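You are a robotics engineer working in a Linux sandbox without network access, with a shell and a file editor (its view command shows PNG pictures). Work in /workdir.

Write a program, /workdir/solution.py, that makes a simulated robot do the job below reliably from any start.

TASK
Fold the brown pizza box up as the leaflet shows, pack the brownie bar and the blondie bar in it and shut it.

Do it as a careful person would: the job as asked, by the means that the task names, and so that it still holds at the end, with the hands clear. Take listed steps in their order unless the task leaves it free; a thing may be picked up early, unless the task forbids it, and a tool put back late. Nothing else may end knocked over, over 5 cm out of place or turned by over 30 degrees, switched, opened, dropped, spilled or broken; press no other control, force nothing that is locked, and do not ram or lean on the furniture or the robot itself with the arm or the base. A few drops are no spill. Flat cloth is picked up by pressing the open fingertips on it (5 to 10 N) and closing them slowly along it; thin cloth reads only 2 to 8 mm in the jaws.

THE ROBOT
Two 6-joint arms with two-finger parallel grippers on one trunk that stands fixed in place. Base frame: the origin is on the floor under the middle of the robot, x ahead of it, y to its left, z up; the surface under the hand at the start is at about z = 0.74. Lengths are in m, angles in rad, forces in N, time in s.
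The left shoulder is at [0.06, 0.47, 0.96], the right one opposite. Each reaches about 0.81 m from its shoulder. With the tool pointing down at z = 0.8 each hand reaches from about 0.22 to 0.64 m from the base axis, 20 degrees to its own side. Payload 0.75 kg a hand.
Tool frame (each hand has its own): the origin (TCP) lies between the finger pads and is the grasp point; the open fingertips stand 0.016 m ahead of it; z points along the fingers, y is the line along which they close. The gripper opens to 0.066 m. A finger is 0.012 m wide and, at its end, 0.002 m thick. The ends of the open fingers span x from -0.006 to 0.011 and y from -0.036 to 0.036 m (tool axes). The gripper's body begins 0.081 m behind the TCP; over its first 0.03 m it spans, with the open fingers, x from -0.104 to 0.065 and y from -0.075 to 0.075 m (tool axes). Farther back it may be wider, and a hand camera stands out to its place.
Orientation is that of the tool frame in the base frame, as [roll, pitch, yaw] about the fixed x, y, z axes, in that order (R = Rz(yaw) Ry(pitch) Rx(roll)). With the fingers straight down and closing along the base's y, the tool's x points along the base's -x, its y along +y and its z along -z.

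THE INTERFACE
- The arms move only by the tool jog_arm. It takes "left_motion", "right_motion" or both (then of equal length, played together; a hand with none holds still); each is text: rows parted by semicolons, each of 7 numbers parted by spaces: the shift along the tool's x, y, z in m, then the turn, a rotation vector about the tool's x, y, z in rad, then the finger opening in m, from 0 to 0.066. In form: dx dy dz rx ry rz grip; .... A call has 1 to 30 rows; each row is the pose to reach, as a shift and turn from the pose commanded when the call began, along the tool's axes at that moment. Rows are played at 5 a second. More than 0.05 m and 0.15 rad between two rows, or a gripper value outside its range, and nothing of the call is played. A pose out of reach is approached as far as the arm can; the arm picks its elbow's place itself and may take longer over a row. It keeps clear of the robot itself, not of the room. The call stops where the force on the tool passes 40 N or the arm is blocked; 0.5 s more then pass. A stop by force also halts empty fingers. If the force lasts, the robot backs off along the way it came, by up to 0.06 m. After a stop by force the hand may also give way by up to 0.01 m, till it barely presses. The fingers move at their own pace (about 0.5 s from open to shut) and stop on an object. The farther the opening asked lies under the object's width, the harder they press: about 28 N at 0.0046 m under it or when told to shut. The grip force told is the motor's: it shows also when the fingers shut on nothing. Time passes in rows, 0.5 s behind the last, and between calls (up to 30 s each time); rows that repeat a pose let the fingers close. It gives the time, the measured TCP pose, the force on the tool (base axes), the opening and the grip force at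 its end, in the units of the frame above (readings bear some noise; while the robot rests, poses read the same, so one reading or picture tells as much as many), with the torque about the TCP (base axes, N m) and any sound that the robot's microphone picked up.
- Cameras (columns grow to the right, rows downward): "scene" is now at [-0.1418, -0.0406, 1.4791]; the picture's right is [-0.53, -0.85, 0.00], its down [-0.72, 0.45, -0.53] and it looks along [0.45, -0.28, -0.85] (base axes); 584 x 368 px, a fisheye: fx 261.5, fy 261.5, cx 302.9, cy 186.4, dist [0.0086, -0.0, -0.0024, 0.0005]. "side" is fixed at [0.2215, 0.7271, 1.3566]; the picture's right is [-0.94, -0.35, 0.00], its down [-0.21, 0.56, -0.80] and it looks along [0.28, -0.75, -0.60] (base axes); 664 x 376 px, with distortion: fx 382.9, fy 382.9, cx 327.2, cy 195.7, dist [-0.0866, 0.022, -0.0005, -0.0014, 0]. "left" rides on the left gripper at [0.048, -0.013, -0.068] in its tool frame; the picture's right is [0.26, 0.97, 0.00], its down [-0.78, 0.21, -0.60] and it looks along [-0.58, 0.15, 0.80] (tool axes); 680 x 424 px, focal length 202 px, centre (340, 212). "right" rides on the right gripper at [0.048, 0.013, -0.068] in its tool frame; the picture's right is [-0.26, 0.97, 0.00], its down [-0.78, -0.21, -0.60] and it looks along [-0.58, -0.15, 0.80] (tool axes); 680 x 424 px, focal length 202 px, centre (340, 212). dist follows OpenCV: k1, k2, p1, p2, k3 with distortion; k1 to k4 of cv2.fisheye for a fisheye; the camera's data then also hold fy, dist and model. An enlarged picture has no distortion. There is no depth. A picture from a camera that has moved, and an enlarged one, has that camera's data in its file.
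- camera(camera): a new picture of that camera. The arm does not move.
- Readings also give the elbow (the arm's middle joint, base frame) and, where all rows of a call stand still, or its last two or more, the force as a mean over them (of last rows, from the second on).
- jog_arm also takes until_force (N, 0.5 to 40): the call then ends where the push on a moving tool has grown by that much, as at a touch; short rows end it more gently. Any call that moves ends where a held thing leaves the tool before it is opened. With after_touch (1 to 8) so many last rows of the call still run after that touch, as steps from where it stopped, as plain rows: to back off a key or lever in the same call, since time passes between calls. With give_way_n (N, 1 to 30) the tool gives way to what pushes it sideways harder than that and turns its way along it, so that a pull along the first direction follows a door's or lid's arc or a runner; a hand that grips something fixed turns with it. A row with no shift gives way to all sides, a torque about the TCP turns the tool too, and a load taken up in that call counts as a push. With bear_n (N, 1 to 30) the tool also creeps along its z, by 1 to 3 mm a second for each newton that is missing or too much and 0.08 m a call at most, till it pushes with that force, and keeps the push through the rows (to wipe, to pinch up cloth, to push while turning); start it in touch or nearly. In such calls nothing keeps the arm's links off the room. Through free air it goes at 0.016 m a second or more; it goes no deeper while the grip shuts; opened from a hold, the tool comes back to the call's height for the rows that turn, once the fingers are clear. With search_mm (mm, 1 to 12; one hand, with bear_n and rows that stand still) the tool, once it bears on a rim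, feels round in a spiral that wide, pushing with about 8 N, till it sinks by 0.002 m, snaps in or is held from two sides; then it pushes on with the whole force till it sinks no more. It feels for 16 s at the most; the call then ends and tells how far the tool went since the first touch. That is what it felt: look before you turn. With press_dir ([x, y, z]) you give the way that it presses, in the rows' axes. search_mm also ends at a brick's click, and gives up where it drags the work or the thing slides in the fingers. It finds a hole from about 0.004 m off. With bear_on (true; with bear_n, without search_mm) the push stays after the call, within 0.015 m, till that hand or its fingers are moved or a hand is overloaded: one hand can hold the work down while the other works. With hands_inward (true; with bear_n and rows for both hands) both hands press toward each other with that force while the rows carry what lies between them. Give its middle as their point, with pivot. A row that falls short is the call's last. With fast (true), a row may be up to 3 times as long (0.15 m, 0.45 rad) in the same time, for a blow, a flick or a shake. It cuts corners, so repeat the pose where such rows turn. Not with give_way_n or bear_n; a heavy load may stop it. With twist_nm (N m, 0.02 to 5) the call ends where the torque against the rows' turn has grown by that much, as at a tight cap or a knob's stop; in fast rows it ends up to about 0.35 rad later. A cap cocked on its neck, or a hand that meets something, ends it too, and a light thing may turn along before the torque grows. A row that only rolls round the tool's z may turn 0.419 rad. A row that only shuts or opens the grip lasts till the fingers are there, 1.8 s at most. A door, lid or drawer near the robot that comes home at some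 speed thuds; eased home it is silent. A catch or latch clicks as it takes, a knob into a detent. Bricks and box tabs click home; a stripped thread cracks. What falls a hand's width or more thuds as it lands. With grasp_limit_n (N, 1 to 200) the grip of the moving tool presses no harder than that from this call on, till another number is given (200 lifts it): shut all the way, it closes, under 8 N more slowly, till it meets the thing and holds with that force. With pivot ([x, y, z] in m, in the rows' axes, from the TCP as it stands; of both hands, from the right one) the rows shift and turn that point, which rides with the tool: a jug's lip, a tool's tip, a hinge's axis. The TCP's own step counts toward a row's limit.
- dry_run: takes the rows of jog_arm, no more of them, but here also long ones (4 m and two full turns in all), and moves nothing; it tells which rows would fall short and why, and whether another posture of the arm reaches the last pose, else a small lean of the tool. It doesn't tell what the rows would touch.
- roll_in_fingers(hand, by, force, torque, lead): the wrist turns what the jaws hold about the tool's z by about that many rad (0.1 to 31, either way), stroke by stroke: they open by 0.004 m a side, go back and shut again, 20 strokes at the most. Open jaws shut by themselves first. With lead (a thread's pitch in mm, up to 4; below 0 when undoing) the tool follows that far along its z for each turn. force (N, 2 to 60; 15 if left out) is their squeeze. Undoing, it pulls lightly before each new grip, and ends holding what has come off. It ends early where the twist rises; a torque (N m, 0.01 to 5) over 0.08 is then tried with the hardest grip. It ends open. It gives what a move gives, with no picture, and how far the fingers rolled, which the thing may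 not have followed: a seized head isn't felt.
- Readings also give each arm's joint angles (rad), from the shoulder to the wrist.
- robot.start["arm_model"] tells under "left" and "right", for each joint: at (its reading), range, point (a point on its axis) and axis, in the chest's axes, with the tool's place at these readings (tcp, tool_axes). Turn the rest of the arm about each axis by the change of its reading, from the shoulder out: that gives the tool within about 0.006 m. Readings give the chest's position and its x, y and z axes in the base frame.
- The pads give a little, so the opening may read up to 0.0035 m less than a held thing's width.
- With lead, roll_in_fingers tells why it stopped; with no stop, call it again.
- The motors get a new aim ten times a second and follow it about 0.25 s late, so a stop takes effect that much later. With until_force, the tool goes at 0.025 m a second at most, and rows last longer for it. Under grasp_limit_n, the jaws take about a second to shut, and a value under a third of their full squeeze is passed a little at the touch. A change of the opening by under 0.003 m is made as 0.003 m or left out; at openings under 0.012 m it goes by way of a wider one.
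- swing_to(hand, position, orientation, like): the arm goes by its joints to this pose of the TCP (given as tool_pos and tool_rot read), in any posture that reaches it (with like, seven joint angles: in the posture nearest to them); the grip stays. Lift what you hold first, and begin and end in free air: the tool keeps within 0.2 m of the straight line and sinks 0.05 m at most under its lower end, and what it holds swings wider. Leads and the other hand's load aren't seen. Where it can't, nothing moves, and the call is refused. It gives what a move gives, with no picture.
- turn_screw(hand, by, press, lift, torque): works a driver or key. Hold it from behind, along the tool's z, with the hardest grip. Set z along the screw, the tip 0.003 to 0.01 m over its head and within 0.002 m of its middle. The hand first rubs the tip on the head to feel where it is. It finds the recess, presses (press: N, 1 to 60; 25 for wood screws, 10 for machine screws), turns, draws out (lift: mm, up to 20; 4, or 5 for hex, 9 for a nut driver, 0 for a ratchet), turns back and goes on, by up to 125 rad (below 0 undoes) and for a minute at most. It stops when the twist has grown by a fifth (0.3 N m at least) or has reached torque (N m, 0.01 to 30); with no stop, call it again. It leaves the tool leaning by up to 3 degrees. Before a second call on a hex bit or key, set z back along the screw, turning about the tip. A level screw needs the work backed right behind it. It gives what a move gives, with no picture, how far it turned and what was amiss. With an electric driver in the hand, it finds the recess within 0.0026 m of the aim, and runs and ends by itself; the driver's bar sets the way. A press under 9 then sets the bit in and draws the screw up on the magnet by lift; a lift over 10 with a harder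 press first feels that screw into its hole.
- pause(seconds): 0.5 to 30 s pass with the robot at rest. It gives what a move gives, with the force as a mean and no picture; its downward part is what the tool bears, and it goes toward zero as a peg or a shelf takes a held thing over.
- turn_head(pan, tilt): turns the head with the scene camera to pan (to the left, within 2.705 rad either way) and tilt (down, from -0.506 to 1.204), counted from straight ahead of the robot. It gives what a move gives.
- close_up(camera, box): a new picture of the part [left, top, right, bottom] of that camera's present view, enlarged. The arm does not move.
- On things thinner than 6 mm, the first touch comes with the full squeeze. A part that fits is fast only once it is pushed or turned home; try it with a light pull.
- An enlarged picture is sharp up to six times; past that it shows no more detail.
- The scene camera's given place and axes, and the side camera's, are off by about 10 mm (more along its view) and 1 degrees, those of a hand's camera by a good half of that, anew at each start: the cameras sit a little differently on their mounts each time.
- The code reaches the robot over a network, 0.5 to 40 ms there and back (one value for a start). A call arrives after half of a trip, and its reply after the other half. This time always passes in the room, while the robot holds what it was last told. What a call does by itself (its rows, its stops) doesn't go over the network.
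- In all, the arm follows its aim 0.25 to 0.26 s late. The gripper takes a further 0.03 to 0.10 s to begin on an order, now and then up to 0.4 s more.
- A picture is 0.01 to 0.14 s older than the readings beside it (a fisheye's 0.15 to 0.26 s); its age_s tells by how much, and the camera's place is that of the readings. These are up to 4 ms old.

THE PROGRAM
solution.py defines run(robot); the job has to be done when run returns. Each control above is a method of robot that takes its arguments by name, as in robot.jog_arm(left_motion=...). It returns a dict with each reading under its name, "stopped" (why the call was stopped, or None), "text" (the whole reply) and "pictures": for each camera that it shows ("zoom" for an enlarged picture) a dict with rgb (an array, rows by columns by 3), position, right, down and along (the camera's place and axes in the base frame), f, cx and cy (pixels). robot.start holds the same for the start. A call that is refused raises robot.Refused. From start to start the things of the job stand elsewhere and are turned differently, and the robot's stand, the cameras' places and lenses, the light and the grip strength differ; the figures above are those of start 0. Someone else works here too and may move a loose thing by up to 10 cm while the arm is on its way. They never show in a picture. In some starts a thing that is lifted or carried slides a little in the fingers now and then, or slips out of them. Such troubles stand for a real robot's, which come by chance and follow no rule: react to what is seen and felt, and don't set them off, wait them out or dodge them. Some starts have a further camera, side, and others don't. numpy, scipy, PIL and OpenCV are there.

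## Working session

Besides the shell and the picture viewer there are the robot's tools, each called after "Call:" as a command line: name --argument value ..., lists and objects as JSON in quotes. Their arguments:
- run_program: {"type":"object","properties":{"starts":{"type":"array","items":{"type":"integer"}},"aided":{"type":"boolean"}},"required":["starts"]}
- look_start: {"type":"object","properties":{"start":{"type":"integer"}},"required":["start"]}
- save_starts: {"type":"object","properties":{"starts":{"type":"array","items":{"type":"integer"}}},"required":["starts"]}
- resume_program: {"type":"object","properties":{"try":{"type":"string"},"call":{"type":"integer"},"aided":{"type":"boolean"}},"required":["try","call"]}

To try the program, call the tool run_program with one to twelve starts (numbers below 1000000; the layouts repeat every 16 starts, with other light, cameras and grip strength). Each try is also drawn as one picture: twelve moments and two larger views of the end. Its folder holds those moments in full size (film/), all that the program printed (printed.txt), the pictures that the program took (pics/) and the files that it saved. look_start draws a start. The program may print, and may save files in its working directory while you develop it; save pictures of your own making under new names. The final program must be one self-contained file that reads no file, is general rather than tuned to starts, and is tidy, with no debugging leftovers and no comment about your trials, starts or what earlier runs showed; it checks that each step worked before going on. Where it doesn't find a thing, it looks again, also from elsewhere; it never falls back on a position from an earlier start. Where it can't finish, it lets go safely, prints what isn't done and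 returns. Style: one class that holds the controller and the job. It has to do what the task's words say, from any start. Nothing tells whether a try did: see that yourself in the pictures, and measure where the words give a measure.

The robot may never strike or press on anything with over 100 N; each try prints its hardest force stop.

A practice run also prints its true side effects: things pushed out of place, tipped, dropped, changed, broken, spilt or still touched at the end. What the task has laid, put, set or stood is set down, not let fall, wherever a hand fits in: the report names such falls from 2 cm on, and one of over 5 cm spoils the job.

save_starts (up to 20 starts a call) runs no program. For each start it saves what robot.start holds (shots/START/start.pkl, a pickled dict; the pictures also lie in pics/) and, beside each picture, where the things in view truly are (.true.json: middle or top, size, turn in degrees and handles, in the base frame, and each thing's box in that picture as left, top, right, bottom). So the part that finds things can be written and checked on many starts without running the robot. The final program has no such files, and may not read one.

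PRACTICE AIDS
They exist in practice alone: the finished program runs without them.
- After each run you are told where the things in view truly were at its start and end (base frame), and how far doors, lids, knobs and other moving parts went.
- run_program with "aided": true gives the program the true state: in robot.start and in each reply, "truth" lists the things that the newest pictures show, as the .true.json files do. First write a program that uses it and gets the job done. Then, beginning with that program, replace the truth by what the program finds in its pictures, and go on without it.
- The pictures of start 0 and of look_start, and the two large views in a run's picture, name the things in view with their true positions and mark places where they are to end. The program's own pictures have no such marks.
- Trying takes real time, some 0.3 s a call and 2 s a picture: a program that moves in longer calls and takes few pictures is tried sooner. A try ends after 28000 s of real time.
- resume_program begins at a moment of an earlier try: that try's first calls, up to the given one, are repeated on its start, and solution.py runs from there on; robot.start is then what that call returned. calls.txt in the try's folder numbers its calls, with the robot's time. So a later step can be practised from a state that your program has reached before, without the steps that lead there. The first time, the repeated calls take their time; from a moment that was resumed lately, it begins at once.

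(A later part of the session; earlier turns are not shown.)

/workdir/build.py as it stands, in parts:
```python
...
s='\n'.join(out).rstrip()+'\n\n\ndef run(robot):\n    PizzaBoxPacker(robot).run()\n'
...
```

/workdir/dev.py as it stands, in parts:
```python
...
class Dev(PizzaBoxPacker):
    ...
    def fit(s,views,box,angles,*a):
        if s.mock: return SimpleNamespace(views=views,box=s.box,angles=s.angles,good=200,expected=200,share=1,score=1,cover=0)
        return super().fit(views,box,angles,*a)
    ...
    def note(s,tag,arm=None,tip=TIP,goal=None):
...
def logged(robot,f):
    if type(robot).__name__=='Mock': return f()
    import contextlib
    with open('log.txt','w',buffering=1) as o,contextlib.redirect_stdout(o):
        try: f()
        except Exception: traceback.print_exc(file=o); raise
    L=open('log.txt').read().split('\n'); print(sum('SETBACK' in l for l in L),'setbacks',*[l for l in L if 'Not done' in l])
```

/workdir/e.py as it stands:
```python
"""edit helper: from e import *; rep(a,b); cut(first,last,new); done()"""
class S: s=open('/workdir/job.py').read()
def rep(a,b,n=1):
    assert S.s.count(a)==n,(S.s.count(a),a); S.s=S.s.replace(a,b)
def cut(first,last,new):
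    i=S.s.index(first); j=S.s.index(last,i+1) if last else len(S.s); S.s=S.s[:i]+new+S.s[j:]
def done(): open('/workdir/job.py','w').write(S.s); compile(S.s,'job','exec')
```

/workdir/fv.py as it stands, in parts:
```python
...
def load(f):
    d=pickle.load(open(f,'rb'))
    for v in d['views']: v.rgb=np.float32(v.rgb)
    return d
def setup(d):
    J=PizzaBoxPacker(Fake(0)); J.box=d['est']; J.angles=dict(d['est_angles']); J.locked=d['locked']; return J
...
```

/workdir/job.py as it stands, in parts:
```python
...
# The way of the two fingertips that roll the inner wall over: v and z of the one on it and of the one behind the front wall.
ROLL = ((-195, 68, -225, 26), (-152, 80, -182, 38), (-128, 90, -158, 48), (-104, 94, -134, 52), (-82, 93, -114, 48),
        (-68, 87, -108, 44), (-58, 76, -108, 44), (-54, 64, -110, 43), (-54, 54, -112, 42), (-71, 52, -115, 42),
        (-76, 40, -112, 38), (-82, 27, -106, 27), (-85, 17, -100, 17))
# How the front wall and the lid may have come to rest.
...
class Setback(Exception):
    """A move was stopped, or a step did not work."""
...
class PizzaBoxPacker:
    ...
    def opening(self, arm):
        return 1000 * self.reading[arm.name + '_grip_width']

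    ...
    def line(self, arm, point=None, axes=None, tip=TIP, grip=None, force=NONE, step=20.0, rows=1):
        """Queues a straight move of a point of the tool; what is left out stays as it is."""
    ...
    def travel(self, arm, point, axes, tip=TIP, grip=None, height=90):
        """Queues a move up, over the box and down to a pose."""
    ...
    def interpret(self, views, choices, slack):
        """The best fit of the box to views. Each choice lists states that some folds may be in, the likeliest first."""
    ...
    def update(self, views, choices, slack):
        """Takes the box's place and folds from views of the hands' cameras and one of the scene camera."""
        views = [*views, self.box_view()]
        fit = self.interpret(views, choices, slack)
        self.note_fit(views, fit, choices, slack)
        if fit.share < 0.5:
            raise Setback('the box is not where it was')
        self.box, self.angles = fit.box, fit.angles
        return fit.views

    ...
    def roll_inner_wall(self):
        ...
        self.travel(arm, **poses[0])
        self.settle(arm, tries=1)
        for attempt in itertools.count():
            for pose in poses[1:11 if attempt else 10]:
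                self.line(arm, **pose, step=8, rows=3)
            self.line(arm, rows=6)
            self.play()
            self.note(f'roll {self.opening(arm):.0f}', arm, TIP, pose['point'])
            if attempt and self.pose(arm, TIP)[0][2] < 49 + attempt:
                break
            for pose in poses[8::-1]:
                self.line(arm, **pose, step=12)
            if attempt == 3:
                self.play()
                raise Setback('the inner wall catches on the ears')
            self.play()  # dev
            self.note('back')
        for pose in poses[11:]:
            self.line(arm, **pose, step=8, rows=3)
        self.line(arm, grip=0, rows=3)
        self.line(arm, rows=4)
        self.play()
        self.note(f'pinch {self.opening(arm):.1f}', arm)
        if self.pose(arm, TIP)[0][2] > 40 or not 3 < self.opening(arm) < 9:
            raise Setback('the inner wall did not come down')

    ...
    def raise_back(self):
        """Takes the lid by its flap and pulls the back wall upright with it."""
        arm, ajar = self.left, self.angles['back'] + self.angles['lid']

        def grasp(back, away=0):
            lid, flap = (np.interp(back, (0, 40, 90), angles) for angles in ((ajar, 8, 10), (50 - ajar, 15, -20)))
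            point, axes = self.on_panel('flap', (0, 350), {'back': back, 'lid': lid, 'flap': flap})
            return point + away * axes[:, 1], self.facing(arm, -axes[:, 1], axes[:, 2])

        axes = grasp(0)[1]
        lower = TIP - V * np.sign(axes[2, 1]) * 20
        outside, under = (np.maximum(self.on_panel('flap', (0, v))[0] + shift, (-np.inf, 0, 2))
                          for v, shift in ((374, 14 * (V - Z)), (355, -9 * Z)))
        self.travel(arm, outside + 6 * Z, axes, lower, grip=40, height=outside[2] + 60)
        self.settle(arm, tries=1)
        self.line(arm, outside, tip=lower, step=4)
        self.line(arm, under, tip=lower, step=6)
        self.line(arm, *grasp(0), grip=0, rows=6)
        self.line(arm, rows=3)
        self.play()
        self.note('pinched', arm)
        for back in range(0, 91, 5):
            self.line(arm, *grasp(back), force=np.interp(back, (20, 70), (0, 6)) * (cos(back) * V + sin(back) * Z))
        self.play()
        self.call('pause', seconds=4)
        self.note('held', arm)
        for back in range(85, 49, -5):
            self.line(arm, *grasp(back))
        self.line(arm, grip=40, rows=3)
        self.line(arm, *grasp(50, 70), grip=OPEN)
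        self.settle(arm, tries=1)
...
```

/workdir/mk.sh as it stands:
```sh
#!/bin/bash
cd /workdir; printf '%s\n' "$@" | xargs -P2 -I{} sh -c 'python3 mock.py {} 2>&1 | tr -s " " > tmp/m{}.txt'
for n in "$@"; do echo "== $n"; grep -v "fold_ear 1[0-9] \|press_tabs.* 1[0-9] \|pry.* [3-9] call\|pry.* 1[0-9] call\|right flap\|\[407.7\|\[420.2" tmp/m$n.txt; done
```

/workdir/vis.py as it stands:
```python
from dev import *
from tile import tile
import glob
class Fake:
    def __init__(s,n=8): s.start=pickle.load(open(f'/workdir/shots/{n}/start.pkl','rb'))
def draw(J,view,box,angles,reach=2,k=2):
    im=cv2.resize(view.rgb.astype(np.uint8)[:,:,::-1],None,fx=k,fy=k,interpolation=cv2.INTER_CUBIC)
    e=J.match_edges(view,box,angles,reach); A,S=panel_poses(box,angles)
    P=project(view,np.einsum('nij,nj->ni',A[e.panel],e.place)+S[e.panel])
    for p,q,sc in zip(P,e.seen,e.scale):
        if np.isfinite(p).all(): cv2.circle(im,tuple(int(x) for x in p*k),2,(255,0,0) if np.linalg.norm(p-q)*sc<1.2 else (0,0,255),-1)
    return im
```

```bash
cd /workdir && cat > /tmp/ed.py <<'E'
from e import *
rep("""ROLL = ((-195, 68, -225, 26), (-152, 80, -182, 38), (-128, 90, -158, 48), (-104, 94, -134, 52), (-82, 93, -114, 48),
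        (-68, 87, -108, 44), (-58, 76, -108, 44), (-54, 64, -110, 43), (-54, 54, -112, 42), (-71, 52, -115, 42),
        (-76, 40, -112, 38), (-82, 27, -106, 27), (-85, 17, -100, 17))""",
"""ROLL = ((-187, 66, -225, 26), (-148, 76, -182, 38), (-127, 86, -158, 48), (-105, 89, -134, 52), (-85, 88, -114, 48),
        (-73, 83, -108, 44), (-64, 73, -108, 44), (-60, 62, -110, 43), (-60, 53, -112, 42), (-75, 51, -115, 42),
        (-80, 40, -112, 38), (-82, 27, -106, 27), (-85, 17, -100, 17))""")
rep("[2] < 49 + attempt:","[2] < 51 + 2 * attempt:")
rep("not 3 < self.opening(arm) < 9","not 3.8 < self.opening(arm) < 9")
done()
E
PYTHONPATH=. python3 /tmp/ed.py
sed -n '/CHECKPOINT stage4/,/CHECKPOINT stage5/p' runs/054_start41/log.txt | sed -E 's/ +/ /g' | cut -c1-150; sed -n 278,290p runs/054_start41/calls.txt | cut -c1-260
```

```text
CHECKPOINT stage4 call 239 t 484.6 cpu 27
lag [-1.5 0.1 -0. ] FS=90 FBE=88 BOX [4. 2. 0.]
lag [-0.9 0.7 -0. ] 
 fit#253 drag 1065/1166 dbox [ 1.2 1.8 -0.2] true-fit [-0.2 2.2 -0.1] top:88/84 inner:92/96
 fit#256 hover 599/669 dbox [-2.2 1.6 -0. ] true-fit [ 2. 0.6 -0.1] top:88/84 inner:92/96
firmed [ 4. 4. 30.] [ -1.4 -92.4 54.7] top=90 inner=90 BOX [ 3. -1.5 -0.1]
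hold 21 [-4. -3. 25.] [ -0.8 -20. 3.2] 
 fit#263 hover 597/617 dbox [ 0.1 -1.7 -0.1] true-fit [ 1.9 -0.8 0.1] 
 fit#266 hover 545/568 dbox [ 0.3 -0.8 0. ] true-fit [ 2.4 -0.7 0. ] 
level 0.2 
caught err [-0.1 -0.5 0.7] 
up err [-4.6 -2.3 -3.7] flap=4
 fit#273 hover 593/616 dbox [ 1.6 0.5 -0.3] true-fit [ 1.8 -1.8 -0.3] 
 fit#276 hover 529/564 dbox [ 0.7 -1.7 0. ] true-fit [ 2. -1. -0.3] 
level 0.3 
caught err [ 1.9 -0.9 0.6] 
up err [-3.7 -0. -5.9] back=14 lid=27 flap=41 BOX [ 4.1 -1.4 -0.3]
 fit#283 hover 563/596 dbox [ 1.7 1. -0.4] true-fit [ 2.4 -2.5 0.1] flap:27/23
STOPPED 285 raise_back/raise_lid stopped in row 13 (right hand): the force on the tool passed its limit at 40 N (the readin
SETBACK stopped in row 13 (right hand): the force on the tool passed its limit at 40 N (the readings are from after the stop); the commanded pose is n
box 0.96 [414. -44. 9.1] flap=24 BOX [ 4.2 -10.8 0.1]
 fit#302 find_anew 1037/1152 dbox [4. 2.1 0. ] true-fit [-1. 1.9 0. ] 
 fit#305 hover 566/651 dbox [-2.5 1.3 -0.1] true-fit [1.5 0.6 0.1] 
firmed [ 2. 2. 30.] [ -1. -91.8 54.8] BOX [ 2.5 -0.4 0.1]
hold 21 [-3. -4. 26.] [ 1.2 -22.4 3.5] 
 fit#312 hover 557/590 dbox [-0.3 1.6 0. ] true-fit [ 2.7 -3. -0.5] flap:29/24
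pinched [ -1.4 335.8 34.4] flap=41 BOX [ 3.4 -2.3 0.1]
held [ -2. 69.6 249.4] back=90 lid=9 flap=-18 NBE=90 BOX [ 2.4 -0.3 0.7]
 fit#320 raise_back 763/834 dbox [-0.4 -1.2 0.4] true-fit [2.8 0.9 0.2] back:26/28 lid:8/7 flap:3/3 NBE:89/86
CHECKPOINT stage5 call 320 t 655.6 cpu 39
278 558.8 s jog_arm
279 565.3 s jog_arm
280 566.4 s jog_arm
281 570.9 s jog_arm
282 570.9 s camera
283 571.0 s close_up
284 575.3 s jog_arm
285 578.4 s jog_arm
286 581.4 s jog_arm
287 582.1 s jog_arm
288 584.8 s jog_arm
289 585.5 s jog_arm
290 589.4 s jog_arm
```

```bash
cd /workdir && ls runs/054_start41 | grep -v fit | head -30; grep -l "passed its limit" runs/05*/log.txt | while read f; do echo $f; grep -B3 "STOPPED.*passed its limit" $f | sed -E 's/ +/ /g' | cut -c1-140; done; grep -h "^pinched\|^held" runs/05[24]*/log.txt | sed -E 's/ +/ /g' | cut -c1-100 | head -30
```

```text
calls.txt
film
film.png
log.txt
pics
printed.txt
solution.py
stage0.pkl
stage1.pkl
stage2.pkl
stage3.pkl
stage4.pkl
stage5.pkl
stage6.pkl
stage7.pkl
stage8.pkl
runs/050_start10/log.txt
caught err [ 1.4 -1. 0.8] 
up err [-3.5 -2.5 -5.2] back=14 lid=27 flap=43 BOX [-6.2 -2.7 -1.4]
 fit#241 hover 507/522 dbox [ 0.3 -1.6 -0.3] true-fit [-6.5 -1.1 -1. ] top:88/85 lid:5/4 flap:24/26 NBE:90/86
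STOPPED 243 raise_back/raise_lid stopped in row 13 (right hand): the force on the tool passed its limit at 40 N (the readin
runs/050_start14/log.txt
caught err [ 0.6 -1. -0.8] 
up err [-3.7 -2.4 -4.1] back=14 lid=28 flap=45
 fit#320 hover 539/558 dbox [1.1 2. 0.1] true-fit [ 0.5 -6.2 -0.1] top:88/83 inner:92/96 flap:29/25
STOPPED 322 raise_back/raise_lid stopped in row 13 (right hand): the force on the tool passed its limit at 40 N (the readin
runs/054_start41/log.txt
caught err [ 1.9 -0.9 0.6] 
up err [-3.7 -0. -5.9] back=14 lid=27 flap=41 BOX [ 4.1 -1.4 -0.3]
 fit#283 hover 563/596 dbox [ 1.7 1. -0.4] true-fit [ 2.4 -2.5 0.1] flap:27/23
STOPPED 285 raise_back/raise_lid stopped in row 13 (right hand): the force on the tool passed its limit at 40 N (the readin
pinched [ -2. 336. 31.2] back=0 lid=6
held [ -4. 68. 249.2] back=90 lid=9 flap=-18 FBE=90 NBE=90 BOX [-5.7 1.5 0.2]
pinched [ -1.7 334.7 26.9] back=1 lid=4 flap=42
held [ 1.4 68.1 249.5] back=90 lid=8 flap=-18 FBE=90 NBE=90 BOX [-6.1 -5.2 0.5] TILT 1
pinched [ -1.2 335.7 30.7] back=0 lid=6 BOX [ 2.7 -4.4 -1. ]
held [ -3. 66.6 249.4] back=90 lid=9 flap=-18 FBE=90 NBE=90 BOX [ 0.7 -1.4 -0.4]
pinched [ -2.7 336.4 32.3] back=0 lid=7 flap=41 BOX [ 1.2 -0.8 -0.1]
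held [ -2.9 70.2 250.2] back=90 flap=-17 NBE=90 BOX [0.2 2.2 0.5] TILT 1
pinched [ -4.4 336.7 30.4] back=0 lid=6 BOX [-0.6 1.2 -0.2]
held [ -6.1 67.2 247.6] back=90 lid=9 flap=-19 FBE=90 NBE=90 BOX [-0.6 4.2 -0.2] TILT 1
pinched [ 0.1 336.9 37.9] back=1 lid=7 flap=41 BOX [ 2.9 -0. -0.4]
held [ -3.8 68.8 250.4] top=88 back=90 lid=10 flap=-19 FBE=90 NBE=90 BOX [0.9 3. 0.2] TILT 1
pinched [ -2.3 335. 30.8] back=0 lid=7 flap=41 BOX [-0.8 1.7 0.6]
held [ -3.4 69.9 249.2] back=89 lid=8 flap=-18 NBE=90 BOX [-2.8 5.7 0.7] TILT 1
pinched [ -2.5 337. 29.8] top=87 back=0 lid=5 flap=43
held [ -1.2 70. 251.1] back=90 lid=9 flap=-18 NBE=90 BOX [-0.5 -3.9 0.6]
pinched [ -3.2 333.8 34.4] back=1 lid=7 BOX [-2. 1.7 0.8]
held [ -4. 65.1 250.1] back=90 flap=-19 NBE=90 BOX [-4. 4.7 0.8] TILT 2
pinched [ 1.2 334.8 41.2] top=88 back=0 lid=10 flap=31 BOX [3.3 1.1 0.7]
held [ 0.9 68.4 254.3] back=89 flap=-19 FBE=90 NBE=90 BOX [1.3 2.1 1.8]
pinched [ -0.9 337.7 34.1] back=3 lid=4 flap=41 BOX [-2.4 -3.2 -0.4]
held [ -0.8 71.7 248.6] back=90 lid=9 flap=-17 FBE=90 NBE=90 BOX [-5.4 0.8 0.8]
pinched [ -1.4 335.8 34.4] flap=41 BOX [ 3.4 -2.3 0.1]
held [ -2. 69.6 249.4] back=90 lid=9 flap=-18 NBE=90 BOX [ 2.4 -0.3 0.7]
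pinched [ -0.6 336.7 31.5] top=87 back=0 lid=6 flap=42 BOX [-1.2 1.4 -0.6]
held [ -5.3 68.3 249.2] back=90 lid=8 flap=-19 FBE=90 NBE=90 BOX [-3.2 5.4 -0. ] TILT 1
pinched [ -1.6 335.7 31.4] back=0 lid=6 flap=43 BOX [ 1.1 -6.6 -0.1]
held [ 0.1 68.3 249. ] back=90 lid=9 flap=-18 FBE=90 NBE=90 BOX [-1.9 -2.6 0.6]
```

```bash
cd /workdir && cat > /tmp/ed.py <<'E'
from e import *
rep("""        arm, ajar = self.left, self.angles['back'] + self.angles['lid']
""","""        arm, ajar, pressing = self.left, self.angles['back'] + self.angles['lid'], self.right.force
""")
rep("""        self.travel(arm, outside + 6 * Z, axes, lower, grip=40, height=outside[2] + 60)
""","""        self.line(self.right, force=pressing / 2)
        self.travel(arm, outside + 6 * Z, axes, lower, grip=40, height=outside[2] + 60)
""")
rep("""        self.note('pinched', arm)
""","""        self.note('pinched', arm)
        self.line(self.right, force=pressing)
""")
done()
E
PYTHONPATH=. python3 /tmp/ed.py
python3 - <<'E'
import glob,re,numpy as np
for d in sorted(glob.glob('/workdir/runs/05[024]_start*')):
    last={}; out=[]; carried=None
    for l in open(d+'/log.txt'):
        m=re.match(r'(brownie|blondie) ([\d.]+) \[(.*?)\]',l)
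        if l.startswith('gripped'): carried=True
        if m and float(m[2])>.5:
            p=np.array(m[3].split(),float)
            if m[1] in last and not carried and np.linalg.norm((p-last[m[1]])[:2])>25: out.append(f'{m[1]} {np.linalg.norm((p-last[m[1]])[:2]):.0f}')
            last[m[1]]=p; carried=False
    big=[l.split()[0] for l in open(d+'/log.txt') if (m:=re.search(r'BOX \[(.*?)\]',l)) and np.linalg.norm(np.array(m[1].split(),float)[:2])>20]
    print(d.split('/')[-1],out,big)
E
```

```text
050_start1 [] ['box']
050_start10 [] ['box']
050_start14 [] ['box', '210']
050_start2 [] ['box']
050_start3 [] ['box']
050_start5 [] ['box']
050_start7 [] ['box', '283']
050_start9 [] ['box', '208']
052_start16 [] ['box']
052_start19 [] ['box']
052_start22 [] ['box', '321']
052_start24 [] ['box', '395']
052_start25 [] ['box', '237']
052_start28 [] ['box']
052_start29 ['brownie 86'] ['box']
052_start30 [] ['box']
054_start19 [] ['box']
054_start30 [] ['box']
054_start35 [] ['box']
054_start37 [] ['box']
054_start39 [] ['box']
054_start41 [] ['box']
054_start44 [] ['box']
054_start46 [] ['box']
```

```bash
cd /workdir && cat bat.py; python3 - <<'E'
import glob,re,numpy as np
S=[]
for d in sorted(glob.glob('/workdir/runs/05[24]_start*')):
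    for l in open(d+'/log.txt'):
        m=re.match(r'\s*fit#(\d+) (\w+) (\d+)/(\d+)',l)
        if m: S.append((int(m[3])/max(int(m[4]),100),d.split('/')[-1],m[1],m[2]))
S.sort(); print(len(S)); [print('%.2f'%s[0],*s[1:]) for s in S[:14]]; print(np.percentile([s[0] for s in S],[5,25,50]))
E
nproc
```

```text
"""bat.py RUNGLOB [who-regex]: re-interpret all fit dumps, list misreads"""
from fv import *
import glob,re,multiprocessing as mp
def one(f):
    d=load(f)
    if len(sys.argv)>2 and not re.search(sys.argv[2],d['who']): return None
    J=setup(d); A=d['angles']; t=time.process_time(); r=J.interpret(d['views'],d['choices'],d['slack'])
    bad={k:(r.angles[k],A[k]) for k in A if abs(r.angles[k]-A[k])>8 and not(d['locked'] and k in LOCKED) and k!='top'}
    return f,d['who'],r.share,bad,np.abs(d['box']-r.box),time.process_time()-t
if __name__=='__main__':
    cv2.setNumThreads(1)
    R=[r for r in mp.Pool(os.cpu_count()).map(one,sorted(glob.glob('runs/'+sys.argv[1]+'*/fit*.pkl')),4) if r]
    for f,who,share,bad,e,t in R:
        if bad or share<.72 or e[:2].max()>12: print(f[5:-4].replace('_start','s').replace('/fit',':'),who.split('/')[-1],f'{share:.2f}',*[f'{SHORT(k)}:{a:.0f}/{b:.0f}' for k,(a,b) in bad.items()],e if e[:2].max()>12 else '')
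    print(len(R),'fits',sum(bool(r[3]) for r in R),'bad; share pct',np.percentile([r[2] for r in R],[1,5,25,50])*100,'cpu',np.mean([r[5] for r in R]).round(2),np.max([r[5] for r in R]).round(2))
626
0.72 054_start30 183 pinch_fold
0.74 054_start30 483 hover
0.76 054_start30 147 pry
0.76 054_start41 164 pinch_fold
0.77 054_start30 134 pry
0.77 054_start30 152 hover
0.77 054_start41 167 hover
0.78 054_start30 192 pinch_fold
0.78 054_start30 127 pry
0.78 054_start30 186 hover
0.78 054_start30 140 pry
0.78 054_start39 121 hover
0.79 052_start25 164 pinch_fold
0.79 054_start30 165 hover
[0.83432287 0.89907831 0.93025789]
2
```

```bash
cd /workdir && cat fv.py | head -30; cat > shf.py <<'E'
"""shf.py: what a fit makes of a box that has been moved"""
from fv import *
import glob,multiprocessing as mp
def one(a):
    f,seed=a; rng=np.random.default_rng(seed); d=load(f); J=setup(d)
    r0=rng.uniform(12,100); t=rng.uniform(0,2*np.pi) if seed%2 else np.radians(J.box[2]+90*rng.integers(4))
    J.box=J.box+(r0*np.cos(t),r0*np.sin(t),rng.normal()*3*(seed%2))
    r=J.interpret(d['views'],d['choices'],d['slack'])
    return r0,r.share,np.linalg.norm((d['box']-r.box)[:2]),d['slack']
if __name__=='__main__':
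    cv2.setNumThreads(1)
    F=sorted(glob.glob('runs/054*/fit*.pkl'))
    R=np.array(mp.Pool(2).map(one,[(f,i) for i,f in enumerate(F)],4))
    ok=R[:,2]<10
    print(len(R),'converged',ok.sum(),'of shifts up to',np.percentile(R[ok,0],[50,90,100]),'their shares',np.percentile(R[ok,1],[0,10,50])*100)
    print('wrong: shares',np.percentile(R[~ok,1],[50,75,90,97,100])*100)
    print(np.round(R[~ok&(R[:,1]>.5)]*(1,100,1,1)).astype(int).tolist())
E
time python3 shf.py
```

```text
"""fv.py RUN:n ... : views of a fit dump with overlay (blue good edges); T=1 starts from the truth"""
from vis import *
def load(f):
    d=pickle.load(open(f,'rb'))
    for v in d['views']: v.rgb=np.float32(v.rgb)
    return d
def setup(d):
    J=PizzaBoxPacker(Fake(0)); J.box=d['est']; J.angles=dict(d['est_angles']); J.locked=d['locked']; return J
def overlay(J,v,box,angles,k=1.5):
    im=cv2.resize(np.uint8(np.clip(v.rgb*220,0,255))[:,:,::-1],None,fx=k,fy=k,interpolation=cv2.INTER_CUBIC)
    poses=panel_poses(box,angles); e=J.match_edges(v,poses,2)
    for p in project(v,edge_points(poses)):
        if np.isfinite(p).all() and abs(p).max()<3000: cv2.circle(im,tuple(int(x) for x in p*k),1,(0,0,255),-1)
    for p,m in zip(project(v,e.points),e.misses):
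        if abs(m)<1.2: cv2.circle(im,tuple(int(x) for x in p*k),2,(255,0,0),-1)
    return im
if __name__=='__main__':
    ims=[]
    for a in sys.argv[1:]:
        r,n=a.split(':'); d=load(f'runs/{r}/fit{int(n):03d}.pkl'); J=setup(d); A=d['angles']
        if os.environ.get('T'): J.angles.update(A); d['choices']=()
        f=J.interpret(d['views'],d['choices'],d['slack'])
        print(a,f.good,f.expected,round(f.cover),round(f.score),d['box']-f.box,' '.join(f'{SHORT(k)}:{f.angles[k]:.0f}/{A[k]:.0f}' for k in A if abs(f.angles[k]-A[k])>3))
        ims+=[overlay(J,v,f.box,f.angles) for v in f.views]
    tile(ims,cols=2,w=900,h=540)
363 converged 63 of shifts up to [22.8 36.9 55.3] their shares [25.8 79.  90.9]
wrong: shares [29.7 39.2 45.1 52.2 86.8]
[[45, 74, 14, 5], [26, 64, 13, 5], [25, 87, 11, 5], [23, 59, 12, 5], [53, 63, 18, 5], [60, 52, 43, 10], [81, 54, 54, 10], [45, 52, 49, 5], [67, 52, 58, 5], [24, 60, 12, 5], [33, 53, 43, 5], [46, 55, 37, 5]]
real	3m50.111s
user	7m25.217s
sys	0m3.807s
```

```bash
cd /workdir && cat > /tmp/ed.py <<'E'
from e import *
rep("if fit.share < 0.5:","if fit.share < 0.58:")
done()
E
PYTHONPATH=. python3 /tmp/ed.py
cat > sab.py <<'E'
"""recovery tests: a setback at chosen moments"""
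from dev import *
PLANS={0:['shift0','shift1'],1:['wings'],2:['after_swing'],3:['peak:fold_ear:front','peak:fold_ear:back'],4:['held','peak:fold_lid_part:wing'],
       5:['tucked'],6:['peak:crease_side:side','front up','pinch '],7:['gripped','down','landed']}
class Sab(Dev):
    def __init__(s,robot,state=None,todo=None):
        super().__init__(robot,state)
        s.todo=list(PLANS[int(os.getcwd().split('start')[-1])%8] if todo is None else todo)
    def due(s,k):
        if k in s.todo: s.todo.remove(k); print('SABOTAGE',k); return True
    def hold(s,*a,**k):
        if s.due('shift0') or ('pry_side' in where_all() and s.due('shift1')): s.box=s.box+(-45,70,6)
        return super().hold(*a,**k)
    def bend(s,name,goal,peak,stroke):
        if 'wing' in name and 'wings' in s.todo and 'shut' not in where_all(): goal,peak=76,135
        return super().bend(name,goal,peak,stroke)
    def tuck_flap(s):
        if s.due('after_swing'): raise Setback('test')
        return super().tuck_flap()
    def note(s,tag,*a,**k):
        super().note(tag,*a,**k)
        for t in list(s.todo):
            p=t.split(':')
            if tag.startswith(p[0]) and (len(p)==1 or p[1] in where_all() and p[2] in sys._getframe(1).f_locals.get('name','')) and s.due(t): raise Setback('test')
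def where_all():
    f=sys._getframe(1); names=[]
    while f: names.append(f.f_code.co_name); f=f.f_back
    return names
E
python3 build.py dev; ./mk.sh 0 3 2>&1 | tail -12
cat > solution.py <<'E'
import sys; sys.path.insert(0,'/workdir')
from sab import *
def run(robot):
    logged(robot,lambda:Sab(robot).run())
E
```

```text
== 0
hands pinch_fold/fold_ear 8 call 110 row 29 [440. 103. 761.] [468. -51. 789.] [([-104., 22., -81.]), ([ 35., 75., -108.])]
leaflet grip_bar/pick_bar 23 call 272 row 4 [ 321. 334. 1015.] [ 527. -301. 746.] [-104. -22. -81.]
time 691 calls 313
== 3
WARN moved brownie [ 594. -220. 25.1] 52
WARN moved blondie [ 550. -180. 30.6] 332
hands pinch_fold/fold_ear 8 call 156 row 29 [440. 103. 761.] [468. -51. 789.] [([-104., 22., -81.]), ([ 35., 75., -108.])]
time 783 calls 381
```

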